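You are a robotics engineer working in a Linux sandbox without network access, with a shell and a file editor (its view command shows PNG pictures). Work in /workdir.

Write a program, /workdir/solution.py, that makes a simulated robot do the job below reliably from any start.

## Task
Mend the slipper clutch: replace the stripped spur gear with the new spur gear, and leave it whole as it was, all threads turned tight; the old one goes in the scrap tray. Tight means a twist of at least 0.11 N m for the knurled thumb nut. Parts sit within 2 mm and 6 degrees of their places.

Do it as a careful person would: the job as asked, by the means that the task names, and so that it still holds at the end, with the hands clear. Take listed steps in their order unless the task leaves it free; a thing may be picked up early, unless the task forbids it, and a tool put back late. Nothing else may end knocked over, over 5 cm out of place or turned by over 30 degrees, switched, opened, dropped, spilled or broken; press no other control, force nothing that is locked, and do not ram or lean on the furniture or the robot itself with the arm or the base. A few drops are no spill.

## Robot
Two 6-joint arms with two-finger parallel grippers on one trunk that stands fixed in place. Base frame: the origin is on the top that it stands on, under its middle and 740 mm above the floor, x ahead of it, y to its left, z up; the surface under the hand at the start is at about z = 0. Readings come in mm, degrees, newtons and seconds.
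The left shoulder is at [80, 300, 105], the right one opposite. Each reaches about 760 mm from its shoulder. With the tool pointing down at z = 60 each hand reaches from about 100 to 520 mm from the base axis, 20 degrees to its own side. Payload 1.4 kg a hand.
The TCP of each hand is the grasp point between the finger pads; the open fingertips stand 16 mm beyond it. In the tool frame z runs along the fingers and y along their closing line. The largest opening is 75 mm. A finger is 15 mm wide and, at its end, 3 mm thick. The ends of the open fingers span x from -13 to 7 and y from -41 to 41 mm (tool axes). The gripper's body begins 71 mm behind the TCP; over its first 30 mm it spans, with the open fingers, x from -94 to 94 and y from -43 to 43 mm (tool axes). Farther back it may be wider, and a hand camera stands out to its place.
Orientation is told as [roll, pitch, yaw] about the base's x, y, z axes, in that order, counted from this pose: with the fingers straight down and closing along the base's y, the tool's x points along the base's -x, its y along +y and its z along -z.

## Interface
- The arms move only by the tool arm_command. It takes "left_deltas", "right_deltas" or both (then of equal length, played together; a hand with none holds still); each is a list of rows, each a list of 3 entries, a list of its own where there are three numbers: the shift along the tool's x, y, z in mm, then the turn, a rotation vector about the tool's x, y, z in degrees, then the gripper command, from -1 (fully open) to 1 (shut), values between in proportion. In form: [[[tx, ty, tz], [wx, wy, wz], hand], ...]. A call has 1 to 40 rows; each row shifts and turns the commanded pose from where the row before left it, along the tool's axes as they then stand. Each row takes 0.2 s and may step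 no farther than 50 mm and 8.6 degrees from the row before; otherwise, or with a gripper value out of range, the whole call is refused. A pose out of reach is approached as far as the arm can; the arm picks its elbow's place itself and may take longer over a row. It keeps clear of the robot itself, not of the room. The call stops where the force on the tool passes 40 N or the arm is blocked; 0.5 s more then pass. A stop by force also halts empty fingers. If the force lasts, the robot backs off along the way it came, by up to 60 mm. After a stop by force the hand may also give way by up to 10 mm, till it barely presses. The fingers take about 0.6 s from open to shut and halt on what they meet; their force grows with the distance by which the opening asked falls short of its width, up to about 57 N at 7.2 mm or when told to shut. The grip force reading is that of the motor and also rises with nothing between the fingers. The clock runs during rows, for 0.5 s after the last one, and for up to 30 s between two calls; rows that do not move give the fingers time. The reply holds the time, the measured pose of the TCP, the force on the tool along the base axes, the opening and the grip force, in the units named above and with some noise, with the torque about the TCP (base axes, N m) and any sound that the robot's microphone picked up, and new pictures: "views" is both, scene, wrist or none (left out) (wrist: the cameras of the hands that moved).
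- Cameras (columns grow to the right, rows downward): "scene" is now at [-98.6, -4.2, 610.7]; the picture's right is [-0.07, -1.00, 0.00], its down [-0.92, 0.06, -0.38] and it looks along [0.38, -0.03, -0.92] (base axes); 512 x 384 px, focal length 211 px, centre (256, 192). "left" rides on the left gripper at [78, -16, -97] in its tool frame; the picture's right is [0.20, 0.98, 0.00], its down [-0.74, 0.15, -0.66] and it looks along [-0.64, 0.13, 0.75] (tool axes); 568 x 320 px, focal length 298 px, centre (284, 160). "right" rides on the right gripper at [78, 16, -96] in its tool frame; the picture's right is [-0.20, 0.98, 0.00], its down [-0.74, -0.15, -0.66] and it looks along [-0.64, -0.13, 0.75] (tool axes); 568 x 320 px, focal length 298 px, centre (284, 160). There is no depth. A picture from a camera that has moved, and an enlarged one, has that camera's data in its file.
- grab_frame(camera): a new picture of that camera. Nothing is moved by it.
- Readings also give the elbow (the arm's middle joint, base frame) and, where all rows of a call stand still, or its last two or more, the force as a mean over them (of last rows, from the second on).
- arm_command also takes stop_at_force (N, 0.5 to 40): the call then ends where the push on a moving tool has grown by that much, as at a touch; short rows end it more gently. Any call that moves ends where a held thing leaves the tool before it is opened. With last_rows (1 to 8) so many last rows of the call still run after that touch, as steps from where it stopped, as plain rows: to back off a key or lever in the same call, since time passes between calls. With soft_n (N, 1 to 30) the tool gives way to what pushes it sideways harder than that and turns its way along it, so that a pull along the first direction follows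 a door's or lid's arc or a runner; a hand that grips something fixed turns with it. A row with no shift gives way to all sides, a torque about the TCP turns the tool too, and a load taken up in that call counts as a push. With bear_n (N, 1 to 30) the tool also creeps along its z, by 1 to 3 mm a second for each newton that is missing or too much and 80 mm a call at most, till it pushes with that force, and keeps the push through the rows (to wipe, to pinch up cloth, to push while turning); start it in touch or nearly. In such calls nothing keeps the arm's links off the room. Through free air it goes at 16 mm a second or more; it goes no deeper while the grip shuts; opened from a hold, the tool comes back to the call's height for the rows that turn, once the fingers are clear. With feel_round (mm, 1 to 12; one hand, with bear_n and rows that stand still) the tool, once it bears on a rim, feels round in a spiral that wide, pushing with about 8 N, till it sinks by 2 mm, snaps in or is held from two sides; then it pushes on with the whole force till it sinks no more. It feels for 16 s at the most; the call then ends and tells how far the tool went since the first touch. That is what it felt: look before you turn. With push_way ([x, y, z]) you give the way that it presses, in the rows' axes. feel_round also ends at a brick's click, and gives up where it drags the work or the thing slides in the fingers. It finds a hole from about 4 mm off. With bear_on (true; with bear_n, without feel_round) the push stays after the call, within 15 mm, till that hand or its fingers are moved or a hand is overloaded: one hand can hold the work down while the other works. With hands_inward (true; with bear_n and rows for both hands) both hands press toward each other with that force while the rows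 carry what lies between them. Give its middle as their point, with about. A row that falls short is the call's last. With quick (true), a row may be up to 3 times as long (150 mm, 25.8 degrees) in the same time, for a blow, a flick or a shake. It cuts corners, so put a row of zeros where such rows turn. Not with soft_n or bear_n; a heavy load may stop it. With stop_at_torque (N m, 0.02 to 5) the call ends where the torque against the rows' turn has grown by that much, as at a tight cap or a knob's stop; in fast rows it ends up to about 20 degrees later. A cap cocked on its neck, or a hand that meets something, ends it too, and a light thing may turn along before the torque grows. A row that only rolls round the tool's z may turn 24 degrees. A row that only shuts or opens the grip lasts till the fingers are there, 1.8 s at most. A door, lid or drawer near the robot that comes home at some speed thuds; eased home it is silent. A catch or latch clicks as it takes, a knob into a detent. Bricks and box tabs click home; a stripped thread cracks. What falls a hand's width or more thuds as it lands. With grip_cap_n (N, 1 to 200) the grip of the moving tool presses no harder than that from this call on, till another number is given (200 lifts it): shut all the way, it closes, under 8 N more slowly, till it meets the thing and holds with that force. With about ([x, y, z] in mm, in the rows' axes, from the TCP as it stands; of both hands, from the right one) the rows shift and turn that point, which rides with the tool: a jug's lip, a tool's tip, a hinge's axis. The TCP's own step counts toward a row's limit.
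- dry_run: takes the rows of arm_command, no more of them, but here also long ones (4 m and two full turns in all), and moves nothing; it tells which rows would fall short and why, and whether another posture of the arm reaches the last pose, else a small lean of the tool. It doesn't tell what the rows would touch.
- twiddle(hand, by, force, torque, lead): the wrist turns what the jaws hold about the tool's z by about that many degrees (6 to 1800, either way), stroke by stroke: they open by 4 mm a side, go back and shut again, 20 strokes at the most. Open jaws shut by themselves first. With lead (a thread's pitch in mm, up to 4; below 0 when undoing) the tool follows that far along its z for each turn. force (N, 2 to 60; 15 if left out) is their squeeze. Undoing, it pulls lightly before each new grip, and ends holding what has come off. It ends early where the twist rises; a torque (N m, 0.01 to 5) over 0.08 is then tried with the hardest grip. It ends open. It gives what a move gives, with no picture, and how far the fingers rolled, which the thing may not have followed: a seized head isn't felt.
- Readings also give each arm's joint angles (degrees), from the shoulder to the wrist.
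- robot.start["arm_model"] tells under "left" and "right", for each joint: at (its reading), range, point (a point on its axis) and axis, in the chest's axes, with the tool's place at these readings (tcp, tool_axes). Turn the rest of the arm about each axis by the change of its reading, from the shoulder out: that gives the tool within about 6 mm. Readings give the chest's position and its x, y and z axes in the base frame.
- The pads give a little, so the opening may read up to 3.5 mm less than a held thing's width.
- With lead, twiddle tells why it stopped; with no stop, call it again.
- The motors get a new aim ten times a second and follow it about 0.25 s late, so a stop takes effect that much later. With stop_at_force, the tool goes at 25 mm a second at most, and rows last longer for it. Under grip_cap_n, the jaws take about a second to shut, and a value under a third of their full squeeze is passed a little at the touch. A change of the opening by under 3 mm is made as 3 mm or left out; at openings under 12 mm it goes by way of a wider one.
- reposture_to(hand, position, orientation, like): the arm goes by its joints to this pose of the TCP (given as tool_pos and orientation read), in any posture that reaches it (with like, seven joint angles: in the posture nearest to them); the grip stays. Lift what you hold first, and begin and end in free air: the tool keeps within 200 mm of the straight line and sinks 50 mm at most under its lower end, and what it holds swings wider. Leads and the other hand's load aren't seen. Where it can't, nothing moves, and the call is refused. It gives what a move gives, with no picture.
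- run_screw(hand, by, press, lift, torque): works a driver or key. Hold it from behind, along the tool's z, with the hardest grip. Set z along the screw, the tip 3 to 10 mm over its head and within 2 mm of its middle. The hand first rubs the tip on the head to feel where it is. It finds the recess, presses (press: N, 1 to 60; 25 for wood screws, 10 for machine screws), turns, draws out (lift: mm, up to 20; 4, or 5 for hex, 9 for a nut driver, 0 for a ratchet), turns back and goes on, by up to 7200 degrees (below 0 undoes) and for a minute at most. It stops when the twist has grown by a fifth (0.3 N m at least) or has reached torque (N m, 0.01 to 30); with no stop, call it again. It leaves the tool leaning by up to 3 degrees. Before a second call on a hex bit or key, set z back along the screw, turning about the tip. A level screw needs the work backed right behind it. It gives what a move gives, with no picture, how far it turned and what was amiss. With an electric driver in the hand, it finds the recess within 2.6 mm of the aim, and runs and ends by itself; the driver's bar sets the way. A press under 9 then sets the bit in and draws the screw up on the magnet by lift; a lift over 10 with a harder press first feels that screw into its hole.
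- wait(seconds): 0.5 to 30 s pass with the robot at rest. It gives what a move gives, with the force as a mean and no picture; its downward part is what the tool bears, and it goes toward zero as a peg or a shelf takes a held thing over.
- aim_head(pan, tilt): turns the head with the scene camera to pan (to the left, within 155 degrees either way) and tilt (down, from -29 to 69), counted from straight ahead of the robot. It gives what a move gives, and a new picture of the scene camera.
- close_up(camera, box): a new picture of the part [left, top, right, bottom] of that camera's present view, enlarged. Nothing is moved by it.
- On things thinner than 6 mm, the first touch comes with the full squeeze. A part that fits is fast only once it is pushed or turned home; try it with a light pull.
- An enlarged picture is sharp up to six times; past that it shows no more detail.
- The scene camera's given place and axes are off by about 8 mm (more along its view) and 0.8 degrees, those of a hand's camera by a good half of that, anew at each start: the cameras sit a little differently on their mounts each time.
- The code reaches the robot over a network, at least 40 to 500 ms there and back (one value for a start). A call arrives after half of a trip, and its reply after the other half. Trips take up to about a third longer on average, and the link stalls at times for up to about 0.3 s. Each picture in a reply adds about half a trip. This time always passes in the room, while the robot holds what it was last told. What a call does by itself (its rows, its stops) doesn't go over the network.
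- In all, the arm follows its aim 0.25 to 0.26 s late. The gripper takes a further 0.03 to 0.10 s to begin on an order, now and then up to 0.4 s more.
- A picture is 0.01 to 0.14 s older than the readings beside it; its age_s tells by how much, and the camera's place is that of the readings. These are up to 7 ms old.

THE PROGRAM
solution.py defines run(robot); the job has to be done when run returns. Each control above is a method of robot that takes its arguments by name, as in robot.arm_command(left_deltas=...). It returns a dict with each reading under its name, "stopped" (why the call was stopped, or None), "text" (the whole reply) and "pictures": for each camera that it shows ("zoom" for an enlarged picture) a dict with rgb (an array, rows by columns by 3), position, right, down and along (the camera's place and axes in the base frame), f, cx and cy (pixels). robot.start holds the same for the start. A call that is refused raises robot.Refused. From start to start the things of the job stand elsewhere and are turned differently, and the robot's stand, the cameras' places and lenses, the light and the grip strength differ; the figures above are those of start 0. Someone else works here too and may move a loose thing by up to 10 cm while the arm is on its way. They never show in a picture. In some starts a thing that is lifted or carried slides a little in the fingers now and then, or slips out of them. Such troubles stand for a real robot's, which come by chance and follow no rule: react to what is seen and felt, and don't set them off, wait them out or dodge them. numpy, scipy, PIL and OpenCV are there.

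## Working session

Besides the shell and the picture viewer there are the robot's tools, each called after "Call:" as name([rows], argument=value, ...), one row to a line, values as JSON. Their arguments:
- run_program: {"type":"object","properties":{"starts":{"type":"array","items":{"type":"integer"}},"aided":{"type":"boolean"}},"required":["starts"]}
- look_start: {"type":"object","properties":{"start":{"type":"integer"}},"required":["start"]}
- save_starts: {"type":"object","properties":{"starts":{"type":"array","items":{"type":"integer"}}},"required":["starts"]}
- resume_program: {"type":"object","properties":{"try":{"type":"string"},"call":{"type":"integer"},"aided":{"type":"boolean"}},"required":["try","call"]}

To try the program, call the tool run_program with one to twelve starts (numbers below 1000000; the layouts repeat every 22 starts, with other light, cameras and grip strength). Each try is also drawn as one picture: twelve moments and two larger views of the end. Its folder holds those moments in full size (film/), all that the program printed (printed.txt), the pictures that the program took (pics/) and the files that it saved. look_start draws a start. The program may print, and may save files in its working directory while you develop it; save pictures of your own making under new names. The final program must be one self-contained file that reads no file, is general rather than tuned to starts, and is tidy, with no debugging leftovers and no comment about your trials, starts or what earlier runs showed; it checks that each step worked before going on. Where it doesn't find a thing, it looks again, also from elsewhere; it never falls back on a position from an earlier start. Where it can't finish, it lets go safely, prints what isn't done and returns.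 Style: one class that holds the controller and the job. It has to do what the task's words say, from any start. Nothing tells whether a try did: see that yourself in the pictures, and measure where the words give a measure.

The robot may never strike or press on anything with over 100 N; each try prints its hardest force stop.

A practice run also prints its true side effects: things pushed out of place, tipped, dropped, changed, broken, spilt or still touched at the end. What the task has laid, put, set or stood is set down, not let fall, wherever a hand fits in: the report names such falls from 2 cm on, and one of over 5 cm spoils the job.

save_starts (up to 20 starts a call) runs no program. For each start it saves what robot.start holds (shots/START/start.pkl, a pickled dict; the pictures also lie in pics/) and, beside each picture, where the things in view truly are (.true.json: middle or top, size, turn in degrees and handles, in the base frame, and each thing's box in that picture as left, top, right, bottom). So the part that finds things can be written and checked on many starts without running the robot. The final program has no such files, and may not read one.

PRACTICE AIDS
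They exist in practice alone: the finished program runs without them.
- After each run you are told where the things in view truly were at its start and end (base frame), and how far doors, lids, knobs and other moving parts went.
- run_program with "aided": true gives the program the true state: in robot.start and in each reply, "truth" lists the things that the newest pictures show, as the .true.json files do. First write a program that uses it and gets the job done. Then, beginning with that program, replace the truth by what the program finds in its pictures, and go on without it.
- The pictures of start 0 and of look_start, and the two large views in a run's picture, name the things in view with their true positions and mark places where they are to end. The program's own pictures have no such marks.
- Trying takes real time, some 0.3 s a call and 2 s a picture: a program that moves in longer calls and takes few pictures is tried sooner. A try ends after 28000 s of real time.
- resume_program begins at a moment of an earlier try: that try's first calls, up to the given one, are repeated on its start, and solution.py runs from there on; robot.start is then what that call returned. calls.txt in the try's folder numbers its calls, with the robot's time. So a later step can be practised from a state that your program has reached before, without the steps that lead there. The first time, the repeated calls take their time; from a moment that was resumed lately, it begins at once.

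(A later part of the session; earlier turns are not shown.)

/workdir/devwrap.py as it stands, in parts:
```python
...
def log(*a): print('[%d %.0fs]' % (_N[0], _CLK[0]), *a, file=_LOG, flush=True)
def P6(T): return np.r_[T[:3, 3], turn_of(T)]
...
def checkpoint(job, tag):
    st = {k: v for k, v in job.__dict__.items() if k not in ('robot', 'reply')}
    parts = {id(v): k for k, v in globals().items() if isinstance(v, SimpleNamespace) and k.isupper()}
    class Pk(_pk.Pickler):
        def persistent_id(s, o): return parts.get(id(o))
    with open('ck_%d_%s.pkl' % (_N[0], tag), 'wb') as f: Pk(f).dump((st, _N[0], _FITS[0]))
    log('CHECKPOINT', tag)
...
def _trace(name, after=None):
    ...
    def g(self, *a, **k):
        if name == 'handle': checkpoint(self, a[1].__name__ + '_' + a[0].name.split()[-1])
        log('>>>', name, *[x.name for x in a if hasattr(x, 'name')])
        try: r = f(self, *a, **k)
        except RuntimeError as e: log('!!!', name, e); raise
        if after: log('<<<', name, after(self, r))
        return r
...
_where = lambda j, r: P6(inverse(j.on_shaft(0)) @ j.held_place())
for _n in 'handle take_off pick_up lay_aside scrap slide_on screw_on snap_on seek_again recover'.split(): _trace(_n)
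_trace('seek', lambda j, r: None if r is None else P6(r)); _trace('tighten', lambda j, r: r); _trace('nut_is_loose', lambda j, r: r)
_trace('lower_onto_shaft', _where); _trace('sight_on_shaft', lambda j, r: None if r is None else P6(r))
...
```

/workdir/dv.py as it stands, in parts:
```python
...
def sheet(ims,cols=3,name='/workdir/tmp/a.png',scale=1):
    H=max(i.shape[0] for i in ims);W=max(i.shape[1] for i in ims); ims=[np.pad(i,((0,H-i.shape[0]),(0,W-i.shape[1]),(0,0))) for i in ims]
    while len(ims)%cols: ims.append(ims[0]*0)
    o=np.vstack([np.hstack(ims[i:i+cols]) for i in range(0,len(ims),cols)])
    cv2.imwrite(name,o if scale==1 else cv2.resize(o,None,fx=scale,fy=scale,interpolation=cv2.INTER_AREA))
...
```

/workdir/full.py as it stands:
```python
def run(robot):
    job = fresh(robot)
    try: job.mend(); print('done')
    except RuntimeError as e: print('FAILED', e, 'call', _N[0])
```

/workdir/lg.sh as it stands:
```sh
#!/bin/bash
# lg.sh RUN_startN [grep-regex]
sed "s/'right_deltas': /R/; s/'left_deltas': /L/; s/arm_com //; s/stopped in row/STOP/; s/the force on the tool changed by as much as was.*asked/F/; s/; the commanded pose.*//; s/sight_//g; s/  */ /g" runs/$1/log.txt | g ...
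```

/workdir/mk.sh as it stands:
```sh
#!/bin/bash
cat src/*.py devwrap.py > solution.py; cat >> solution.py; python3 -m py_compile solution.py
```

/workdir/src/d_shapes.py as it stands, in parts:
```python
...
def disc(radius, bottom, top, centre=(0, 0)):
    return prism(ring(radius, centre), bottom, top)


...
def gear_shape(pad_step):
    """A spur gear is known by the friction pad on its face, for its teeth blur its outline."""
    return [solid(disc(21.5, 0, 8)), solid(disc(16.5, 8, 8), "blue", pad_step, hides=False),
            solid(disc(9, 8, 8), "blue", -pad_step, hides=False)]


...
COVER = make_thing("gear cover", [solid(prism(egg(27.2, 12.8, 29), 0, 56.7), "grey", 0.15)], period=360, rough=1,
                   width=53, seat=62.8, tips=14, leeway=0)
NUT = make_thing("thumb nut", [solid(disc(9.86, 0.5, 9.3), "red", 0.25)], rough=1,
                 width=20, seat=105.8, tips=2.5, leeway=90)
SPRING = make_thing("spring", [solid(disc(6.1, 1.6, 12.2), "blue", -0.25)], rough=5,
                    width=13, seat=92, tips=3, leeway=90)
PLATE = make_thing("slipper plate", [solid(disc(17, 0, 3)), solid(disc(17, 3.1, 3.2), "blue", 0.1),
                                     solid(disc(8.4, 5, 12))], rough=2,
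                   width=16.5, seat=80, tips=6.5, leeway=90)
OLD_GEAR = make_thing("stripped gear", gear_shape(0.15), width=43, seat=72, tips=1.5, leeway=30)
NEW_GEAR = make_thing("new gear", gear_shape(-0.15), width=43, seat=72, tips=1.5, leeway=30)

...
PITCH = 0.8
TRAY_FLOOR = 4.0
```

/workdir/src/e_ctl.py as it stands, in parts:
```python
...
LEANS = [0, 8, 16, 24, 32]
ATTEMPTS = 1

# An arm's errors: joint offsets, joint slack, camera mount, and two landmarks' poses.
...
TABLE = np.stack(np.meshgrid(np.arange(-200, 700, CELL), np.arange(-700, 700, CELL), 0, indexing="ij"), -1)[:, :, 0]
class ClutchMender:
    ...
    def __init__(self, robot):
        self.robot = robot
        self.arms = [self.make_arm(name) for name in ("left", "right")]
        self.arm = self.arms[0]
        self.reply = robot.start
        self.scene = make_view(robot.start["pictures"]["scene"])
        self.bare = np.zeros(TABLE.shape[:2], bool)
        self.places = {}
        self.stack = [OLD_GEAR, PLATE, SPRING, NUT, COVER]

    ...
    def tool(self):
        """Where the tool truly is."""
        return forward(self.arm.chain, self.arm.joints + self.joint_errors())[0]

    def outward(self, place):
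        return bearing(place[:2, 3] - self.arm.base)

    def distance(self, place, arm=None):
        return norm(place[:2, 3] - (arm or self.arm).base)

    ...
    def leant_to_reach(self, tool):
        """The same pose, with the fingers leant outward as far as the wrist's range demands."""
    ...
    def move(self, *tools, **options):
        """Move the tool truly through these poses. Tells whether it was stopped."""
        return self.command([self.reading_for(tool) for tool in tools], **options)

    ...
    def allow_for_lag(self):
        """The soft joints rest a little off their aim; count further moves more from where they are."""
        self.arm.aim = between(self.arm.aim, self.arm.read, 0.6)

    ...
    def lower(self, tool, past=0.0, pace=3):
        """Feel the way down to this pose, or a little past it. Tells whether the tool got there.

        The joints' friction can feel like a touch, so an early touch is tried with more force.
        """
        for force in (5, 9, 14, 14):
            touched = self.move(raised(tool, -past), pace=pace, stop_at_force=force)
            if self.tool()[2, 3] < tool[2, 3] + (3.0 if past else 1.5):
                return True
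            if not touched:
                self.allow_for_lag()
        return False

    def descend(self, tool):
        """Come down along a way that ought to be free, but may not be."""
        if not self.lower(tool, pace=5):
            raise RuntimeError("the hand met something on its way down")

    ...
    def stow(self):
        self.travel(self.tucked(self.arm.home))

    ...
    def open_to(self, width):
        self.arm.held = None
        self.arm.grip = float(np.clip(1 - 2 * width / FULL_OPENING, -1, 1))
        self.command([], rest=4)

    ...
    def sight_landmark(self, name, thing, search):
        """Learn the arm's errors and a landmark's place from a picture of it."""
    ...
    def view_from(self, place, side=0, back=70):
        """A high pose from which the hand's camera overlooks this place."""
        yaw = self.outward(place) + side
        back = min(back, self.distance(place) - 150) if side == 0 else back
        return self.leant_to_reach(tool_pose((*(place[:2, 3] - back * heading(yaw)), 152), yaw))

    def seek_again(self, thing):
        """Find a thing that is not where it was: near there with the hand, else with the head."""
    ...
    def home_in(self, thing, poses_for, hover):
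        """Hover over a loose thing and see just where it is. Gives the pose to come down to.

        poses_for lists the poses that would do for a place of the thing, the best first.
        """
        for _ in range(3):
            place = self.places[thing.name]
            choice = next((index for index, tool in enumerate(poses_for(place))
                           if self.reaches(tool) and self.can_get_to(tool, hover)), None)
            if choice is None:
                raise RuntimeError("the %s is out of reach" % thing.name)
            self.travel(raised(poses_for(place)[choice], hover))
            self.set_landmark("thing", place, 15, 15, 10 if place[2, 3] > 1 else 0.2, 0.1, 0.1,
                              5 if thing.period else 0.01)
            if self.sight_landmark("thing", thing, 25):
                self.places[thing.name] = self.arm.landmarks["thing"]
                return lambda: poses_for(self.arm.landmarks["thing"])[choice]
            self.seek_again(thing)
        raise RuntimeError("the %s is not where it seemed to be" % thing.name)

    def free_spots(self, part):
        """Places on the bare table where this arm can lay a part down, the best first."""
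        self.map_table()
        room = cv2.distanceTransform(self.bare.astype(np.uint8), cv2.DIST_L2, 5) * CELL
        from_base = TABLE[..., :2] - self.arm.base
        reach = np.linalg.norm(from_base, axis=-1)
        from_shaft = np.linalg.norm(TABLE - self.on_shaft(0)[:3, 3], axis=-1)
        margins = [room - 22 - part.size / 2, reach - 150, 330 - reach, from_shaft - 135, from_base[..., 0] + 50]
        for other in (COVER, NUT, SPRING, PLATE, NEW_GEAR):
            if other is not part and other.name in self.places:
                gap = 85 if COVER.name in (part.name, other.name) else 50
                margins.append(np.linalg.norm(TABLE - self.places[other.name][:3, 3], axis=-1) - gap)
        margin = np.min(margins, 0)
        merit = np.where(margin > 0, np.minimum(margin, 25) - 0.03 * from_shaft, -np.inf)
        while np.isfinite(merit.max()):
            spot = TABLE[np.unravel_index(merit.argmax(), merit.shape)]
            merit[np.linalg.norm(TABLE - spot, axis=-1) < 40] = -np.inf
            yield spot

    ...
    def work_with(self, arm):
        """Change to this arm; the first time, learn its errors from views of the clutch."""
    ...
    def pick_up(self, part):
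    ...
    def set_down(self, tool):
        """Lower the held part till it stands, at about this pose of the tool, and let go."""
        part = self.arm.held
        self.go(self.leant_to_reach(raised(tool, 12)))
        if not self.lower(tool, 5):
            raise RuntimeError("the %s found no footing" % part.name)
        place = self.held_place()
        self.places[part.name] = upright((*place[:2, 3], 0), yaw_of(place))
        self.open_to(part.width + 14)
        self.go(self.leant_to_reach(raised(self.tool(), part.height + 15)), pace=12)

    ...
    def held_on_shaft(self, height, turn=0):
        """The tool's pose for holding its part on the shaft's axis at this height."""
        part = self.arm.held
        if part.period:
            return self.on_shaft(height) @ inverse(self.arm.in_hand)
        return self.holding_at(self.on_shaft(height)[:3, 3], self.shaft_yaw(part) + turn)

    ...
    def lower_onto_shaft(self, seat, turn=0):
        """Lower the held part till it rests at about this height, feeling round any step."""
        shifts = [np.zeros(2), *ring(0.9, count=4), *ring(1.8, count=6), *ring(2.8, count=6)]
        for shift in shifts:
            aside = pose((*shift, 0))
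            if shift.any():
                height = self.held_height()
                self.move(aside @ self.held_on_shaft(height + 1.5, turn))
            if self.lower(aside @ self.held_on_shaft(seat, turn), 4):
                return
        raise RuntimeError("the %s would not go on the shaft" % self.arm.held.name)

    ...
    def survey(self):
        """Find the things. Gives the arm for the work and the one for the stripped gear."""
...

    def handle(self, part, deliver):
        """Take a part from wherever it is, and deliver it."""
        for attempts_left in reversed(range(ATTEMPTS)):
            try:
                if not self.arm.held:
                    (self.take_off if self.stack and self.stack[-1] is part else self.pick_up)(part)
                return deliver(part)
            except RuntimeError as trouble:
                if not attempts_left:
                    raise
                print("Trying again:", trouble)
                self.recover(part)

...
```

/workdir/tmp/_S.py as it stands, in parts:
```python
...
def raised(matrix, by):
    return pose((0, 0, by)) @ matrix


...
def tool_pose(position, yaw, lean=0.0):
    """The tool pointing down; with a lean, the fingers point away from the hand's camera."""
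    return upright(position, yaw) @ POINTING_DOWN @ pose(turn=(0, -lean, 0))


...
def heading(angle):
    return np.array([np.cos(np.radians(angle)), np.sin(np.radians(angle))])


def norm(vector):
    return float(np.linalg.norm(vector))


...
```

```bash
cd /workdir && python3 - <<'E'
p='src/d_shapes.py'; s=open(p).read()
def rep(a,b):
    global s
    assert s.count(a)==1,(s.count(a),a); s=s.replace(a,b)
rep('disc(16.5, 8, 8)','disc(16.6, 8.2, 8.2)'); rep('disc(9, 8, 8)','disc(8.85, 8.2, 8.2)')
rep('gear_shape(0.15), width','gear_shape(0.15), rough=2, width'); rep('gear_shape(-0.15), width','gear_shape(-0.15), rough=2, width')
rep('TRAY_FLOOR = 4.0','TRAY_FLOOR = 5.0')
open(p,'w').write(s)
p='src/e_ctl.py'; s=open(p).read()
rep('ATTEMPTS = 1\n','ATTEMPTS = 4\nEASY_REACH = 400\n')
rep('''        """Feel the way down to this pose, or a little past it. Tells whether the tool got there.

        The joints' friction can feel like a touch, so an early touch is tried with more force.
        """
        for force in (5, 9, 14, 14):
            touched = self.move(raised(tool, -past), pace=pace, stop_at_force=force)
            if self.tool()[2, 3] < tool[2, 3] + (3.0 if past else 1.5):
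                return True
            if not touched:
                self.allow_for_lag()
        return False
''','''        """Feel the way down to this pose, or a little past it. Gives how far short it is held up.

        The joints' friction can feel like a touch, so an early touch is tried with more force.
        """
        for force in (5, 9, 14, 14):
            touched = self.move(raised(tool, -past), pace=pace, stop_at_force=force)
            short = self.tool()[2, 3] - tool[2, 3]
            if short < 1.5:
                break
            if not touched:
                self.allow_for_lag()
        return short
''')
rep('if not self.lower(tool, pace=5):','if self.lower(tool, pace=5) > 2.5:')
rep('if not self.lower(tool, 5):','if self.lower(tool, 5) > 7:')
rep('if self.lower(aside @ self.held_on_shaft(seat, turn), 4):','if self.lower(aside @ self.held_on_shaft(seat, turn), 4) < 3:')
rep('''        yaw = self.outward(place) + side
        back = min(back, self.distance(place) - 150) if side == 0 else back
        return self.leant_to_reach(tool_pose((*(place[:2, 3] - back * heading(yaw)), 152), yaw))
''','''        out, beyond = self.outward(place), max(0.0, self.distance(place) - 340)
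        yaw = out + side / (1 + beyond / 80)
        back = min(back, self.distance(place) - 150) if side == 0 else back
        return self.leant_to_reach(tool_pose((*(place[:2, 3] - beyond * heading(out) - back * heading(yaw)), 152), yaw))
''')
rep('if self.sight_landmark("thing", thing, 25):','if self.sight_landmark("thing", thing, 30):')
rep('''from_shaft - 135, from_base[..., 0] + 50]
''','''from_shaft - 135, from_base[..., 0] + 50,
                   EASY_REACH - 15 - np.linalg.norm(TABLE[..., :2] - self.fitter.base, axis=-1)]
''')
rep('''        self.arm = self.arms[0]
''','''        self.arm = self.fitter = self.arms[0]
''')
a=s.index('    def handle(self, part, deliver):')
s=s[:a]+'''    def handle(self, arm, part, deliver):
        """Take a part from wherever it is, and deliver it."""
        for attempts_left in reversed(range(ATTEMPTS)):
            try:
                self.work_with(arm)
                if attempts_left < ATTEMPTS - 1:
                    self.recover(part)
                if not arm.held:
                    (self.take_off if part in self.stack[-1:] else self.fetch)(part)
                return deliver(part)
            except RuntimeError as trouble:
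                if not attempts_left:
                    raise
                print("Trying again:", trouble)

    def fetch(self, part):
        """Pick a part up; if it lies too far off, the other arm first brings it nearer."""
        arm, place = self.arm, self.places[part.name]
        nearer = min(self.arms, key=lambda other: self.distance(place, other))
        if nearer is not arm and self.distance(place) > EASY_REACH:
            self.handle(nearer, part, self.lay_aside)
            self.work_with(arm)
        self.pick_up(part)

    def recover(self, part):
        if not self.arm.held and part not in self.stack[-1:]:
            self.open_to(part.width + 14)
            self.seek_again(part)

    def mend(self):
        self.fitter, scrapper = self.survey()
        for part in (COVER, NUT, SPRING, PLATE):
            self.handle(self.fitter, part, self.lay_aside)
        self.handle(scrapper, OLD_GEAR, self.scrap)
        for part in (NEW_GEAR, PLATE, SPRING):
            self.handle(self.fitter, part, self.slide_on)
        self.handle(self.fitter, NUT, self.screw_on)
        self.handle(self.fitter, COVER, self.snap_on)
        self.stow()
'''
open(p,'w').write(s)
p='src/d_shapes.py'; s=open(p).read()
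open(p,'w').write(s)
p='devwrap.py'; s=open(p).read()
rep("checkpoint(self, a[1].__name__ + '_' + a[0].name.split()[-1])","checkpoint(self, a[1].name.split()[-1])")
rep("for _n in 'handle take_off pick_up lay_aside scrap slide_on screw_on snap_on seek_again recover'.split(): _trace(_n)",
"""for _n in 'handle take_off pick_up lay_aside scrap slide_on screw_on snap_on recover'.split(): _trace(_n)
def _truths(j): return [(t['name'], t['centre'], t['yaw'], t['tilt']) for t in j.robot.truth or [] if 'centre' in t and t['name'] not in ('leaflet', 'duct tape')]
_trace('seek_again')""")
rep("_trace('seek', lambda j, r: None if r is None else P6(r))","_trace('seek', lambda j, r: (None if r is None else P6(r), _truths(j)))")
rep("        log('>>>', name,","        if name == 'recover': checkpoint(self, 'recover')\n        log('>>>', name,")
open(p,'w').write(s)
E
grep -n "part in self.stack\|part not in self.stack" src/e_ctl.py; python3 - <<'E'
from types import SimpleNamespace as N
import numpy as np
a=N(name='a',s=[{'p':np.zeros(3)}]);b=N(name='b',s=[{'p':np.ones(3)}])
print(a in [b], a in [a])
E
```

```text
350:        parts = [body for part in self.stack for body in moved(part.shape, pose((0, 0, part.seat)))]
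761:                    (self.take_off if part in self.stack[-1:] else self.fetch)(part)
778:        if not self.arm.held and part not in self.stack[-1:]:
False True
```

```bash
cd /workdir && ./mk.sh < full.py
```

```text
(no output)
```

Call:
run_program(starts=[0,1,3,4,5,10,11,19], aided=true)

```text
start 0: the program ran to its end; ended at 438 s after 261 calls; force stops 0; side effects: sl worn is still touched; picture: runs/024_start0/film.png
truly, at the start (base frame, mm): new spur gear middle [407.0, 239.0, 24.0], turned -129.0 degrees; gear cover middle [182.0, -2.0, 92.0], turned -135.0 degrees; scrap tray top [7.0, -148.0, 4.0], turned -135.0 degrees; peg block middle [374.0, 199.0, 13.0], turned -129.0 degrees; leaflet middle [465.0, -81.0, 133.0], turned -146.0 degrees; scrap tray middle [7.0, -148.0, 13.0], turned -135.0 degrees; duct tape middle [99.0, -587.0, 24.0], turned -135.0 degrees
truly, at the end (base frame, mm): new spur gear middle [407.0, 239.0, 24.0], turned -129.0 degrees; slipper plate middle [316.0, 353.0, 6.0], turned -54.0 degrees; knurled thumb nut middle [321.0, 273.0, 5.0], turned -135.0 degrees; gear cover middle [230.0, 184.0, 29.0], turned -37.0 degrees; stripped spur gear middle [188.0, 5.0, 123.0], turned -135.0 degrees; scrap tray top [7.0, -148.0, 4.0], turned -135.0 degrees; peg block middle [374.0, 199.0, 13.0], turned -129.0 degrees; scrap tray middle [7.0, -148.0, 13.0], turned -135.0 degrees; leaflet middle [465.0, -81.0, 133.0], turned -146.0 degrees
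Trying again: the spring slipped out of the fingers
Trying again: the scrap tray is out of reach
Trying again: the scrap tray is out of reach
Trying again: the scrap tray is out of reach
FAILED the scrap tray is out of reach call 261

start 1: the program ran to its end; ended at 530 s after 305 calls; force stops 0; side effects: sl worn is still touched; picture: runs/024_start1/film.png
truly, at the start (base frame, mm): new spur gear middle [60.0, -106.0, 24.0], turned -39.0 degrees; gear cover middle [320.0, -136.0, 92.0], turned -45.0 degrees; scrap tray top [467.0, -311.0, 4.0], turned -45.0 degrees; scrap tray middle [467.0, -311.0, 13.0], turned -45.0 degrees; leaflet middle [509.0, 35.0, 133.0], turned -48.0 degrees; peg block middle [101.0, -139.0, 13.0], turned -39.0 degrees
truly, at the end (base frame, mm): new spur gear middle [315.0, -131.0, 76.0], turned -97.0 degrees; slipper plate middle [294.0, -350.0, 6.0], turned -91.0 degrees; knurled thumb nut middle [197.0, -21.0, 5.0], turned -82.0 degrees; gear cover middle [257.0, -276.0, 29.0], turned 7.0 degrees; stripped spur gear middle [465.0, -324.0, 8.0], turned -34.0 degrees; scrap tray top [466.0, -314.0, 4.0], turned -45.0 degrees; scrap tray middle [466.0, -314.0, 13.0], turned -45.0 degrees; leaflet middle [509.0, 35.0, 133.0], turned -48.0 degrees; peg block middle [101.0, -139.0, 13.0], turned -39.0 degrees
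Trying again: the hand met something on its way down
Trying again: the fingers missed the slipper plate
Trying again: the fingers missed the slipper plate
Trying again: the fingers missed the slipper plate
FAILED the fingers missed the slipper plate call 305

start 3: the program ran to its end; ended at 900 s after 415 calls; force stops 0; side effects: none; picture: runs/024_start3/film.png
truly, at the start (base frame, mm): new spur gear middle [107.0, 29.0, 24.0], turned -35.0 degrees; gear cover middle [355.0, -171.0, 92.0], turned -45.0 degrees; scrap tray top [502.0, -346.0, 4.0], turned -45.0 degrees; scrap tray middle [502.0, -346.0, 13.0], turned -45.0 degrees; leaflet middle [505.0, -9.0, 133.0], turned -54.0 degrees; peg block middle [149.0, -1.0, 13.0], turned -35.0 degrees; notebook middle [14.0, 615.0, 7.0], turned -53.0 degrees
truly, at the end (base frame, mm): gear cover middle [355.0, -171.0, 92.0], turned -45.0 degrees; stripped spur gear middle [506.0, -345.0, 8.0], turned -36.0 degrees; scrap tray top [502.0, -346.0, 4.0], turned -45.0 degrees; scrap tray middle [502.0, -346.0, 13.0], turned -45.0 degrees; peg block middle [149.0, -1.0, 13.0], turned -35.0 degrees; leaflet middle [505.0, -9.0, 133.0], turned -54.0 degrees; notebook middle [14.0, 615.0, 7.0], turned -53.0 degrees
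done

start 4: the program ran to its end; ended at 927 s after 503 calls; force stops 0; side effects: none; picture: runs/024_start4/film.png
truly, at the start (base frame, mm): new spur gear middle [143.0, 166.0, 24.0], turned -83.0 degrees; gear cover middle [284.0, -101.0, 92.0], turned -45.0 degrees; scrap tray top [431.0, -276.0, 4.0], turned -45.0 degrees; scrap tray middle [431.0, -276.0, 13.0], turned -45.0 degrees; leaflet middle [551.0, -6.0, 133.0], turned -38.0 degrees; peg block middle [150.0, 114.0, 13.0], turned -83.0 degrees
truly, at the end (base frame, mm): gear cover middle [285.0, -101.0, 92.0], turned -45.0 degrees; stripped spur gear middle [429.0, -277.0, 8.0], turned -26.0 degrees; scrap tray top [431.0, -277.0, 4.0], turned -45.0 degrees; peg block middle [150.0, 114.0, 13.0], turned -83.0 degrees; scrap tray middle [431.0, -277.0, 13.0], turned -45.0 degrees; leaflet middle [551.0, -6.0, 133.0], turned -38.0 degrees
done

start 5: the program ran to its end; ended at 426 s after 233 calls; force stops 0; side effects: sl worn is still touched; picture: runs/024_start5/film.png
truly, at the start (base frame, mm): new spur gear middle [165.0, 243.0, 24.0], turned -127.0 degrees; gear cover middle [182.0, -2.0, 92.0], turned -135.0 degrees; scrap tray top [7.0, -148.0, 4.0], turned -135.0 degrees; leaflet middle [419.0, -44.0, 133.0], turned -137.0 degrees; peg block middle [134.0, 201.0, 13.0], turned -127.0 degrees; scrap tray middle [7.0, -148.0, 13.0], turned -135.0 degrees; duct tape middle [99.0, -587.0, 24.0], turned -135.0 degrees
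truly, at the end (base frame, mm): new spur gear middle [165.0, 243.0, 24.0], turned -127.0 degrees; slipper plate middle [344.0, 233.0, 6.0], turned -82.0 degrees; knurled thumb nut middle [264.0, 228.0, 5.0], turned -152.0 degrees; gear cover middle [314.0, 124.0, 29.0], turned -35.0 degrees; stripped spur gear middle [187.0, 3.0, 123.0], turned -135.0 degrees; scrap tray top [7.0, -148.0, 4.0], turned -135.0 degrees; peg block middle [134.0, 201.0, 13.0], turned -127.0 degrees; leaflet middle [425.0, -38.0, 133.0], turned -141.0 degrees; scrap tray middle [7.0, -148.0, 13.0], turned -135.0 degrees
Trying again: the scrap tray is out of reach
Trying again: the scrap tray is out of reach
Trying again: the scrap tray is out of reach
FAILED the scrap tray is out of reach call 233

start 10: the program ran to its end; ended at 822 s after 393 calls; force stops 0; side effects: none; picture: runs/024_start10/film.png
truly, at the start (base frame, mm): new spur gear middle [145.0, -181.0, 24.0], turned -63.0 degrees; gear cover middle [355.0, -171.0, 92.0], turned -45.0 degrees; scrap tray top [502.0, -346.0, 4.0], turned -45.0 degrees; scrap tray middle [502.0, -346.0, 13.0], turned -45.0 degrees; peg block middle [168.0, -227.0, 13.0], turned -63.0 degrees; leaflet middle [497.0, -14.0, 133.0], turned -63.0 degrees
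truly, at the end (base frame, mm): gear cover middle [355.0, -171.0, 92.0], turned -44.0 degrees; stripped spur gear middle [504.0, -348.0, 8.0], turned -35.0 degrees; scrap tray top [502.0, -346.0, 4.0], turned -45.0 degrees; peg block middle [168.0, -227.0, 13.0], turned -63.0 degrees; scrap tray middle [502.0, -346.0, 13.0], turned -45.0 degrees; leaflet middle [497.0, -14.0, 133.0], turned -63.0 degrees; notebook middle [14.0, 615.0, 7.0], turned -53.0 degrees
done

start 11: the program ran to its end; ended at 882 s after 438 calls; force stops 0; side effects: none; picture: runs/024_start11/film.png
truly, at the start (base frame, mm): new spur gear middle [298.0, 213.0, 24.0], turned -172.0 degrees; gear cover middle [182.0, -2.0, 92.0], turned -135.0 degrees; scrap tray top [7.0, -148.0, 4.0], turned -135.0 degrees; peg block middle [246.0, 206.0, 13.0], turned -172.0 degrees; leaflet middle [424.0, -103.0, 133.0], turned -116.0 degrees; scrap tray middle [7.0, -148.0, 13.0], turned -135.0 degrees; duct tape middle [99.0, -587.0, 24.0], turned -135.0 degrees
truly, at the end (base frame, mm): gear cover middle [182.0, -2.0, 92.0], turned -135.0 degrees; stripped spur gear middle [12.0, -149.0, 8.0], turned -121.0 degrees; scrap tray top [13.0, -149.0, 4.0], turned -135.0 degrees; peg block middle [246.0, 206.0, 13.0], turned -172.0 degrees; leaflet middle [424.0, -103.0, 133.0], turned -116.0 degrees; scrap tray middle [13.0, -149.0, 13.0], turned -135.0 degrees; duct tape middle [99.0, -587.0, 24.0], turned -135.0 degrees
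Trying again: the slipper plate slipped out of the fingers
FAILED the arm was stopped on its way call 438

start 19: the program ran to its end; ended at 1019 s after 460 calls; force stops 0; side effects: none; picture: runs/024_start19/film.png
truly, at the start (base frame, mm): new spur gear middle [136.0, 75.0, 24.0], turned -42.0 degrees; gear cover middle [284.0, -171.0, 92.0], turned -45.0 degrees; scrap tray top [431.0, -346.0, 4.0], turned -45.0 degrees; scrap tray middle [431.0, -346.0, 13.0], turned -45.0 degrees; peg block middle [175.0, 40.0, 13.0], turned -42.0 degrees; leaflet middle [517.0, -6.0, 133.0], turned -54.0 degrees
truly, at the end (base frame, mm): gear cover middle [122.0, -77.0, 29.0], turned 69.0 degrees; peg block middle [175.0, 40.0, 13.0], turned -42.0 degrees; leaflet middle [517.0, -6.0, 133.0], turned -54.0 degrees; scrap tray middle [431.0, -346.0, 13.0], turned -45.0 degrees
Trying again: the thumb nut slipped out of the fingers
Trying again: the gear cover is not between the fingers
Trying again: the gear cover is not between the fingers
Trying again: the gear cover is not between the fingers
FAILED the gear cover is not between the fingers call 460
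```

```bash
cd /workdir; echo == 0; W=260 ./lg.sh 024_start0 | grep -A14 '>>> scrap' | head -16; echo == 1;  W=170 ./lg.sh 024_start1 | grep -A42 '>>> pick_up slipper' | head -44
```

```text
== 0
[233 430s] >>> scrap stripped gear
[234 430s] dry_run {R18} ["right hand would fall short: row 13, 14, 15, 16, 17, 18 (row 13: the arm would meet the robot's body; short by 7.0 mm and 2.0 degrees; no clear posture reaches the last pose from here; it does with the tool turned by [5.0, -14.0, 0.0
[235 430s] dry_run {R19} ["right hand would fall short: row 13, 14, 17, 18, 19 (row 13: the arm would meet the robot's body; short by 7.0 mm and 2.0 degrees; no clear posture reaches the last pose from here; it does with the tool turned by [1.0, 15.0, 0.0] deg
[236 430s] dry_run {R19} ["right hand would fall short: row 13, 14, 15, 16, 17, 18, 19 (row 13: the arm would meet the robot's body; short by 7.0 mm and 2.0 degrees; no clear posture reaches the last pose from here; it does with the tool turned by [11.0, -10.0
[237 430s] dry_run {R21} ["right hand would fall short: row 13, 14, 21 (row 13: the arm would meet the robot's body; short by 7.0 mm and 2.0 degrees; no clear posture reaches the last pose from here; it does with the tool turned by [7.0, 13.0, -1.0] degrees ab
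[238 430s] dry_run {R21} ["right hand would fall short: row 13, 14, 15, 16, 17, 18, 19, 20, 21 (row 13: the arm would meet the robot's body; short by 7.0 mm and 2.0 degrees; another posture of the arm reaches the last pose)"]
[239 430s] dry_run {R23} ["right hand would fall short: row 13, 14 (row 13: the arm would meet the robot's body; short by 7.0 mm and 2.0 degrees; another posture of the arm reaches the last pose)"]
[240 430s] dry_run {R23} ["right hand would fall short: row 13, 14, 15, 16, 17, 18, 19, 20, 21, 22, 23 (row 13: the arm would meet the robot's body; short by 7.0 mm and 2.0 degrees; another posture of the arm reaches the last pose)"]
[240 430s] !!! scrap the scrap tray is out of reach
[240 430s] >>> work_with right
[240 430s] <<< work_with (array([ 1.28, -0.08, 0.9 , -0.02, 2.15, 1.46]), array([-0.14, -0.72, -0.14, -0.29, 0.01, 0.05]), array([ 183.71, 1.24, 0. , -0.05, 0.04, -135.73]))
[240 430s] CHECKPOINT recover
[240 430s] >>> recover stripped gear
[240 430s] >>> scrap stripped gear
[241 430s] dry_run {R18} ["right hand would fall short: row 13, 14, 15, 16, 17, 18 (row 13: the arm would meet the robot's body; short by 7.0 mm and 2.0 degrees; no clear posture reaches the last pose from here; it does with the tool turned by [5.0, -14.0, 0.0
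[242 430s] dry_run {R19} ["right hand would fall short: row 13, 14, 17, 18, 19 (row 13: the arm would meet the robot's body; short by 7.0 mm and 2.0 degrees; no clear posture reaches the last pose from here; it does with the tool turned by [1.0, 15.0, 0.0] deg
== 1
[245 458s] >>> pick_up slipper plate
[246 460s] {R4} [313.2, -125.7, 106.0] [4.3, 0.7, -15.4] F [-1.1, 0.1, 0.3] T [-0.01, -0.02, 0.0] w 34.1 0.0 
[247 460s] dry_run {R22} ['every row is in reach']
[248 466s] {R26} [362.8, -370.9, 68.4] [2.4, -1.5, -13.6] F [1.8, -0.4, 1.9] T [-0.01, 0.0, -0.05] w 34.1 0.0 
[249 466s] f053 home_in share 1.00 moved [-1.29 1.61 0.33 0.05 -0.01 0.05] at [ 353.9 -369.1 0.3 -92.6]
[250 467s] {R1} [363.8, -369.7, 39.4] [2.4, -1.6, -13.6] F [1.0, 0.4, 0.8] T [0.0, 0.02, -0.01] w 34.1 0.0 
[251 469s] {R3, 'stop_at_force': 5} [362.8, -369.4, 26.4] [2.4, -1.5, -13.6] F [-0.6, -0.6, 0.9] T [0.0, 0.02, 0.0] w 34.1 0.0 
[252 469s] {R1} [362.7, -368.2, 25.8] [2.4, -1.4, -13.2] F [-0.1, -0.3, 1.1] T [0.01, 0.01, 0.02] w 34.1 0.1 
[253 470s] {R1} [362.4, -368.2, 24.8] [2.5, -1.5, -13.3] F [2.7, -1.5, 0.1] T [-0.02, 0.02, -0.01] w 34.1 0.1 
[254 471s] {R1} [362.9, -367.9, 24.3] [2.5, -1.7, -13.2] F [-1.4, 0.2, 0.1] T [0.01, 0.03, -0.03] w 34.1 0.0 
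[255 471s] f054 pick_up share 0.85 moved [-1.19 0.65 0.12 0.15 -0.11 0.33] at [ 354.7 -368.3 0.2 -92.3]
[256 472s] {R2, 'stop_at_force': 5} [363.6, -365.9, 20.2] [2.1, -1.9, -13.0] F [0.7, -0.4, 0.4] T [0.02, 0.01, 0.0] w 34.1 0.0 
[257 474s] {R6, 'grip_cap_n': 40} [363.5, -366.0, 19.7] [2.1, -1.9, -13.0] F [0.4, -0.4, 2.5] T [0.05, -0.02, -0.03] w 32.3 34.6 
[257 474s] !!! pick_up the fingers missed the slipper plate
[257 474s] >>> work_with right
[257 474s] <<< work_with (array([ 0.32, -0.46, 0.36, 1.7 , 2.33, 0.54]), array([-4.27, -1.48, 7.85, -0.37, -0.32, 0.44]), array([ 307.42, -134.25, -0.02, 0.01, 0.02, -45.
[257 474s] CHECKPOINT recover
[257 474s] >>> recover slipper plate
[258 476s] {R4} [363.6, -365.8, 19.6] [2.1, -1.9, -13.0] F [-0.1, -0.7, 0.6] T [0.0, 0.01, -0.04] w 32.8 14.1 
[258 476s] >>> seek_again slipper plate
[259 476s] dry_run {R10} ['every row is in reach']
[260 478s] {R9} [295.6, -350.2, 148.6] [2.1, -1.9, -13.0] F [-0.9, 0.7, -0.9] T [0.0, 0.0, 0.01] w 32.8 13.5 
[260 478s] >>> seek slipper plate
[262 478s] f055 seek<seek_again share 0.81 moved [-5.69 0.52 3.96 0.09 -0.06 0. ] at [ 466. -317.7 4. 0. ]
[262 478s] <<< seek (array([ 466.02, -317.74, 4. , 0. , 0. , 0. ]), [('new spur gear', [315.0, -131.0, 76.0], -97.0, 0), ('slipper plate', [293.0, -350.0, 135.0], -91.0, 
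[262 478s] >>> pick_up slipper plate
[263 481s] {R4} [296.0, -350.9, 149.3] [2.1, -1.9, -13.0] F [0.1, 0.6, -0.3] T [0.0, -0.01, 0.0] w 33.7 0.1 ['heard: thud']
[264 481s] dry_run {R14} ['every row is in reach']
[265 484s] {R13} [473.4, -312.4, 71.4] [2.1, -1.9, -2.0] F [-0.2, 0.2, 0.5] T [0.01, 0.01, -0.01] w 33.7 0.0 
[266 484s] f056 home_in share 0.81 moved [-3.49 1.01 1.76 0. -0.04 0.04] at [ 462.5 -316.7 5.8 0. ]
[267 485s] {R1} [470.3, -312.4, 42.6] [2.1, -1.7, -2.0] F [3.5, -0.4, 1.1] T [-0.01, 0.03, -0.01] w 33.7 0.1 
[268 487s] {R3, 'stop_at_force': 5} [471.2, -312.4, 30.9] [2.1, -1.9, -2.0] F [0.2, 0.5, 0.2] T [0.05, 0.04, 0.01] w 33.7 0.1 
[269 488s] {R1} [470.9, -312.5, 30.1] [2.1, -1.9, -2.0] F [1.0, -0.1, -0.3] T [0.02, 0.01, -0.01] w 33.7 0.1 
[270 488s] f057 pick_up share 0.65 moved [-0.41 -0.31 2.82 0.09 0.03 0.31] at [ 462. -317.3 8.5 0.3]
[271 488s] {R1, 'stop_at_force': 5} [470.9, -312.3, 28.2] [2.1, -1.9, -2.0] F [0.3, -0.5, 1.1] T [0.05, 0.02, 0.04] w 33.7 0.1 
[272 491s] {R6, 'grip_cap_n': 40} [470.6, -312.1, 28.3] [2.4, -1.7, -2.1] F [2.4, 0.7, 2.9] T [-0.04, 0.02, 0.0] w 0.0 44.8 
[272 491s] !!! pick_up the fingers missed the slipper plate
[272 491s] >>> work_with right
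[272 491s] <<< work_with (array([-0.03, -0.47, 0.37, 1.68, 2.36, 0.53]), array([-4.25, -1.46, 7.84, -0.36, -0.32, 0.43]), array([ 308.48, -135.84, -0.02, -0. , 0. , -45.7
[272 491s] CHECKPOINT recover
[272 491s] >>> recover slipper plate
[273 493s] {R4} [470.0, -312.8, 28.2] [2.2, -1.6, -2.1] F [2.0, 0.4, 2.2] T [0.01, 0.04, 0.02] w 31.0 0.1 
[273 493s] >>> seek_again slipper plate
[274 493s] dry_run {R16} ['every row is in reach']
```

```bash
cd /workdir && echo == 11; W=220 ./lg.sh 024_start11 | tail -5; echo == 19;  W=170 ./lg.sh 024_start19 | grep -A24 '>>> pick_up gear cover' | head -26; for s in 0 11 19; do W=420 ./lg.sh 024_start$s 'held thing|<<< seek ' | tail -n +4; done
```

```text
== 11
[435 877s] f098 on_shaft<snap_on share 0.87 moved [-0.56 0.32 0.43 -0.36 -0.78 -0.21] at [ 176.7 2.7 63.2 -134.3]
[435 877s] <<< on_shaft [-0.1 0.13 63.15 -0.36 -0.78 -0.21]
[436 880s] {L4} [179.5, -15.2, 77.5] [3.7, 0.1, -135.8] F [-2.1, 2.0, -0.1] T [-0.09, -0.12, -0.02] w 65.1 3.1 
[437 880s] {L1} [179.9, -15.7, 78.6] [2.4, 0.0, -135.7] F [-1.4, 3.8, -5.8] T [-0.02, -0.11, -0.04] w 65.1 2.8 
[438 882s] {L23} [180.7, -18.8, 124.5] [2.3, -0.1, -135.7] F [-0.3, 3.2, -1.2] T [-0.02, 0.01, -0.02] w 64.7 0.1 STOP 3 (left hand): the held thing left the tool
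== 19
[412 946s] >>> pick_up gear cover
[413 949s] {R4} [281.9, -177.9, 141.9] [-0.8, 5.4, 26.9] F [0.6, 0.5, -0.2] T [0.01, 0.0, -0.02] w 70.6 0.1 
[414 949s] dry_run {R15} ['every row is in reach']
[415 953s] {R14} [131.0, -106.8, 123.8] [-0.8, 5.8, 68.0] F [-0.2, 0.9, 1.8] T [0.0, -0.04, 0.0] w 70.6 0.2 
[416 953s] f081 home_in share 0.58 moved [ 2.21 -3.47 -0.25 0. -0.01 -1.13] at [143.4 -85.2 -0.2 68.1]
[417 955s] {R1} [134.3, -105.8, 95.7] [-0.7, 5.6, 66.9] F [-0.2, -0.2, 1.7] T [-0.05, -0.01, 0.0] w 70.6 0.0 
[418 958s] {R12, 'stop_at_force': 5} [133.4, -106.7, 35.7] [-0.7, 5.7, 66.9] F [0.1, 0.1, 1.1] T [-0.02, -0.01, 0.04] w 70.6 0.1 
[419 958s] f082 pick_up share 0.29 moved [ 0.71 0.71 0.24 -0.04 -0.17 0.02] at [142.9 -84. 0.2 68.2]
[419 958s] !!! pick_up the gear cover is not between the fingers
[419 958s] >>> work_with right
[419 958s] <<< work_with (array([-0.37, -0.13, -0.82, -4.54, -0.52, -1.86]), array([-1.17, -2.42, -6.64, -0.27, 0.09, 0.4 ]), array([ 301.92, -169.22, -0. , 0.02, 0.07, -
[419 958s] CHECKPOINT recover
[419 958s] >>> recover gear cover
[420 961s] {R4} [133.4, -106.1, 35.7] [-0.7, 5.7, 66.5] F [-1.3, -1.1, -1.2] T [0.0, -0.04, 0.0] w 66.6 0.0 
[420 961s] >>> seek_again gear cover
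[421 961s] dry_run {R10} ['every row is in reach']
[422 964s] {R9} [109.3, -170.7, 151.9] [-0.4, 1.7, 67.4] F [0.1, 0.3, 0.5] T [0.02, -0.03, -0.02] w 66.6 0.1 
[422 964s] >>> seek gear cover
[424 964s] f083 seek<seek_again share 0.62 moved [ 1.89 0.67 -1.1 0.03 -0.14 -3.41] at [145.2 -84.4 -1.2 68.6]
[424 964s] <<< seek (array([145.17, -84.37, -1.15, 0. , 0. , 68.59]), [('new spur gear', [279.0, -166.0, 76.0], -133.0, 0), ('slipper plate', [279.0, -167.0, 86.0], -46.0
[424 964s] >>> pick_up gear cover
[425 968s] {R4} [109.3, -170.7, 151.9] [-0.4, 1.7, 67.4] F [0.3, 0.4, -0.4] T [-0.01, -0.01, 0.0] w 70.6 0.1 
[426 968s] dry_run {R7} ['every row is in reach']
[427 971s] {R6} [136.9, -104.5, 121.4] [-0.7, 5.7, 66.8] F [-0.1, 1.4, 0.9] T [-0.03, 0.06, -0.03] w 70.6 0.1 
[428 971s] f084 home_in share 0.60 moved [-1.09 1.03 -0.12 0. -0.09 -0.42] at [143.8 -84.9 -1.3 68.2]
[429 972s] {R1} [134.0, -105.4, 93.0] [-0.7, 5.6, 66.5] F [0.1, -0.2, 1.5] T [-0.04, 0.0, 0.03] w 70.6 0.1 
[162 333s] {L21} [254.6, 306.3, 47.0] [1.1, -3.5, 1.8] F [2.6, -0.5, 0.5] T [0.04, 0.0, 0.03] w 0.0 16.2 STOP 21 (left hand): the held thing left the tool
[167 336s] <<< seek (array([242.31, 306.96, -2.98, 0. , 0. , 0. ]), [('new spur gear', [407.0, 239.0, 24.0], -129.0, 0), ('slipper plate', [187.0, 4.0, 86.0], -135.0, 0), ('slipper spring', [260.0, 306.0, 7.0], -62.0, 0), ('gear cover', [230.0, 184.0, 29.0], -37.0, 0), ('stripped spur gear', [187.0, 4.0, 76.0], -135.0, 0), ('peg block', [374.0, 199.0, 13.0], -129.0, 0), ('scrap tray', [7.0, -148.0, 13.0], -135.0, 0)]
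[252 497s] {L29} [325.4, 351.2, 119.1] [1.1, -4.2, 8.8] F [-0.1, -0.1, -1.4] T [0.02, -0.06, -0.01] w 0.0 6.4 STOP 4 (left hand): the held thing left the tool
[257 500s] <<< seek (array([309.39, 351.27, -1.88, 0. , 0. , -0. ]), [('new spur gear', [188.0, 3.0, 76.0], 105.0, 0), ('slipper plate', [327.0, 349.0, 6.0], -50.0, 0), ('gear cover', [101.0, 124.0, 29.0], -82.0, 0), ('stripped spur gear', [12.0, -149.0, 8.0], -121.0, 0), ('peg block', [246.0, 206.0, 13.0], -172.0, 0), ('scrap tray', [13.0, -149.0, 13.0], -135.0, 0)])
[438 882s] {L23} [180.7, -18.8, 124.5] [2.3, -0.1, -135.7] F [-0.3, 3.2, -1.2] T [-0.02, 0.01, -0.02] w 64.7 0.1 STOP 3 (left hand): the held thing left the tool
[298 633s] {R29} [215.7, -259.6, 155.2] [-0.8, 3.0, 11.4] F [-0.4, 0.3, 0.8] T [-0.04, 0.01, 0.04] w 1.9 0.1 STOP 10 (right hand): the held thing left the tool
[303 637s] <<< seek (array([ 232.74, -276.94, -0.52, 0. , 0. , 0. ]), [('new spur gear', [279.0, -166.0, 76.0], -133.0, 0), ('slipper plate', [279.0, -167.0, 86.0], -46.0, 0), ('knurled thumb nut', [211.0, -274.0, 5.0], -141.0, 0), ('gear cover', [122.0, -77.0, 29.0], 69.0, 0), ('stripped spur gear', [430.0, -348.0, 8.0], -36.0, 0), ('peg block', [175.0, 40.0, 13.0], -42.0, 0), ('scrap tray', [431.0, -346.0, 13.0], -
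[424 964s] <<< seek (array([145.17, -84.37, -1.15, 0. , 0. , 68.59]), [('new spur gear', [279.0, -166.0, 76.0], -133.0, 0), ('slipper plate', [279.0, -167.0, 86.0], -46.0, 0), ('knurled thumb nut', [279.0, -166.0, 111.0], -69.0, 0), ('gear cover', [122.0, -77.0, 29.0], 69.0, 0), ('stripped spur gear', [430.0, -348.0, 8.0], -36.0, 0), ('peg block', [175.0, 40.0, 13.0], -42.0, 0), ('scrap tray', [431.0, -346.0, 13.0], 
[438 984s] <<< seek (array([145.6 , -84.06, -1.38, 0. , 0. , 68.39]), [('new spur gear', [279.0, -166.0, 76.0], -133.0, 0), ('slipper plate', [279.0, -167.0, 86.0], -46.0, 0), ('knurled thumb nut', [279.0, -166.0, 111.0], -69.0, 0), ('gear cover', [122.0, -77.0, 29.0], 69.0, 0), ('stripped spur gear', [430.0, -348.0, 8.0], -36.0, 0), ('peg block', [175.0, 40.0, 13.0], -42.0, 0), ('scrap tray', [431.0, -346.0, 13.0], 
[450 1002s] <<< seek (array([145.32, -84.08, -1.18, 0. , 0. , 68.45]), [('new spur gear', [279.0, -166.0, 76.0], -133.0, 0), ('slipper plate', [279.0, -167.0, 86.0], -46.0, 0), ('knurled thumb nut', [279.0, -166.0, 111.0], -69.0, 0), ('gear cover', [122.0, -77.0, 29.0], 69.0, 0), ('stripped spur gear', [430.0, -348.0, 8.0], -36.0, 0), ('peg block', [175.0, 40.0, 13.0], -42.0, 0), ('scrap tray', [431.0, -346.0, 13.0],
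```

```bash
cd /workdir && W=170 ./lg.sh 024_start11 | grep -A40 '>>> snap_on' | head -34; echo; W=150 ./lg.sh 024_start1 | grep -A14 '>>> lay_aside slipper' | tail -8;  python3 - <<'E'
import cv2,dv
dv.sheet([cv2.imread(f'runs/024_start{a}/f{b:03d}.jpg') for a,b in ((1,53),(1,54),(1,55),(19,81),(19,82),(19,83))],3)
E
```

```text
[413 848s] >>> snap_on gear cover
[414 854s] {L22} [177.0, -14.6, 155.2] [4.2, -1.1, -136.1] F [0.6, -3.1, -0.3] T [-0.03, -0.01, -0.04] w 52.6 34.1 
[415 854s] f088 clutch share 0.81 moved [-0.98 0.98 0.25 0.18 -0.04 0.25] at [ 177.8 2.4 0.3 -133.8]
[416 854s] f089 held<bring_over_shaft share 0.60 moved [-0.41 0.03 0.24 0.29 -0.37 -0.01] at [-0.1 0.3 28.9 0.4]
[416 854s] f090 held<bring_over_shaft share 0.62 moved [-0.69 -0.05 0.42 0.5 -0.62 0.22] at [ 0.1 0.3 28.8 0.2]
[417 856s] {L1} [178.2, -14.4, 150.0] [4.3, -0.7, -136.0] F [0.3, 0.6, 1.6] T [0.01, 0.0, -0.01] w 52.6 34.2 
[418 857s] {L1} [179.0, -14.5, 151.0] [4.3, -0.8, -135.6] F [-0.9, 1.9, -1.3] T [-0.02, 0.01, 0.01] w 52.6 34.0 
[419 859s] {L6, 'stop_at_force': 5} [178.7, -15.4, 122.1] [4.2, -0.7, -135.6] F [-0.7, -1.2, 0.0] T [0.01, 0.02, 0.0] w 52.6 34.5 
[420 859s] f091 clutch share 0.93 moved [-0.1 0.3 -0.02 0.1 -0.01 0.06] at [ 176.8 2.4 0. -134. ]
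[421 859s] f092 held<snap_on share 0.58 moved [-0.19 -0.05 0.13 0.09 -0.2 0.2 ] at [ 0. 0.3 28.8 0.2]
[421 859s] f093 held<snap_on share 0.58 moved [-0.35 -0.12 0.23 0.28 -0.37 0.49] at [ 0.1 0.2 28.8 -0.1]
[422 861s] {L4, 'stop_at_force': 5} [178.2, -16.1, 105.0] [3.8, -0.4, -135.6] F [0.1, 1.5, -0.6] T [0.05, 0.01, -0.06] w 52.6 34.3 
[423 861s] f094 clutch share 0.98 moved [ 0.26 0.01 0.06 0.02 0.01 -0.02] at [ 176.3 2.4 0.1 -134.1]
[424 861s] f095 held<snap_on share 0.84 moved [-0. -0.05 0.04 0.18 -0.06 0.28] at [-0. 0.3 28.8 -0.1]
[424 861s] f096 held<snap_on share 0.84 moved [-0.03 -0.07 0.04 0.27 -0.15 0.46] at [-0. 0.3 28.8 -0.2]
[425 863s] {L1} [179.0, -16.6, 102.3] [3.7, -0.4, -136.0] F [0.3, -1.1, 0.5] T [0.01, 0.0, 0.01] w 52.6 34.3 
[426 864s] {L1} [179.1, -15.9, 101.7] [3.9, -0.1, -136.0] F [0.3, -2.0, 0.4] T [0.01, -0.01, 0.0] w 52.6 33.3 
[426 864s] >>> lower_onto_shaft
[427 865s] {L4, 'stop_at_force': 5} [178.6, -15.8, 98.8] [3.8, -0.3, -136.0] F [-0.4, 0.6, -0.6] T [0.0, 0.04, 0.0] w 52.6 34.2 STOP 4 (left hand): F
[428 866s] {L3, 'stop_at_force': 9} [179.1, -15.2, 98.7] [3.9, -0.4, -135.9] F [-1.3, 2.7, 0.7] T [-0.02, 0.06, -0.01] w 52.6 34.6 STOP 3 (left hand): F
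[429 868s] {L3, 'stop_at_force': 14} [179.2, -15.1, 98.6] [4.1, -0.5, -135.9] F [0.0, -0.3, 3.1] T [-0.01, 0.05, 0.0] w 52.6 33.9 STOP 3 (left hand): F
[430 869s] {L3, 'stop_at_force': 14} [179.3, -15.2, 97.1] [4.1, -0.5, -135.9] F [-0.4, -3.1, 13.5] T [0.02, 0.23, -0.01] w 52.6 34.1 
[430 869s] <<< lower_onto_shaft [-0.24 -0.41 63.54 0.11 -0.13 0.17]
[431 872s] {L12, 'bear_n': 20} [179.4, -14.8, 96.3] [4.4, -0.6, -135.9] F [-2.4, -1.9, 19.6] T [0.11, 0.23, 0.0] w 52.6 34.1 
[432 875s] {L12, 'bear_n': 30} [178.8, -13.1, 89.6] [4.2, 0.0, -135.9] F [-3.8, -3.9, 29.6] T [0.49, 0.4, 0.02] w 52.6 34.0 ['heard: snap']
[433 877s] {L4} [179.9, -15.6, 78.8] [4.0, 0.1, -135.9] F [-1.1, 0.1, -0.2] T [0.02, 0.03, 0.01] w 74.9 0.0 
[434 877s] f097 clutch share 0.39 moved [-0.07 0.16 -0.02 0.05 -0.02 0.03] at [ 176.6 2.5 0. -134.1]
[434 877s] >>> on_shaft gear cover
[435 877s] f098 on_shaft<snap_on share 0.87 moved [-0.56 0.32 0.43 -0.36 -0.78 -0.21] at [ 176.7 2.7 63.2 -134.3]
[435 877s] <<< on_shaft [-0.1 0.13 63.15 -0.36 -0.78 -0.21]
[436 880s] {L4} [179.5, -15.2, 77.5] [3.7, 0.1, -135.8] F [-2.1, 2.0, -0.1] T [-0.09, -0.12, -0.02] w 65.1 3.1 
[437 880s] {L1} [179.9, -15.7, 78.6] [2.4, 0.0, -135.7] F [-1.4, 3.8, -5.8] T [-0.02, -0.11, -0.04] w 65.1 2.8 
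[438 882s] {L23} [180.7, -18.8, 124.5] [2.3, -0.1, -135.7] F [-0.3, 3.2, -1.2] T [-0.02, 0.01, -0.02] w 64.7 0.1 STOP 3 (left hand): the held thing left the tool

[176 363s] f036 held<lay_aside share 0.97 moved [-0.19 -0.23 0.35 0.04 -0.93 -0. ] at [-0.3 -0.2 21.7 79.2]
[177 364s] {R1} [363.7, -366.7, 32.7] [3.0, -0.9, -13.1] F [-1.5, 0.9, 0.2] T [-0.05, -0.03, 0.02] w 15.6 37.2 
[178 366s] {R6, 'stop_at_force': 5} [363.5, -368.1, 22.5] [2.9, -0.9, -13.2] F [-1.2, -0.7, 1.2] T [0.01, 0.05, 0.02] w 15.6 37.3 STOP 6 (right hand):
[179 367s] {R3, 'stop_at_force': 9} [362.9, -367.4, 21.8] [3.0, -0.8, -13.1] F [-1.2, 0.5, 1.3] T [-0.02, 0.03, -0.01] w 15.6 37.2 STOP 3 (right hand)
[180 368s] {R3, 'stop_at_force': 14} [362.6, -367.2, 21.6] [3.0, -0.8, -13.1] F [-1.7, 0.5, -0.1] T [-0.03, 0.09, -0.04] w 15.6 37.2 STOP 3 (right han
[181 370s] {R3, 'stop_at_force': 14} [361.7, -367.4, 21.6] [3.0, -0.8, -13.2] F [-1.1, 0.5, 0.2] T [-0.03, 0.02, -0.02] w 15.6 36.4 STOP 3 (right hand
[182 371s] {R4} [362.0, -367.1, 20.9] [2.9, -0.7, -13.1] F [-1.3, 0.1, 0.6] T [0.0, -0.03, -0.02] w 30.8 0.0 
[183 372s] {R3} [361.0, -367.0, 46.0] [2.9, -0.7, -13.2] F [-1.4, 0.3, -0.3] T [0.02, -0.04, -0.01] w 30.8 0.0 
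```

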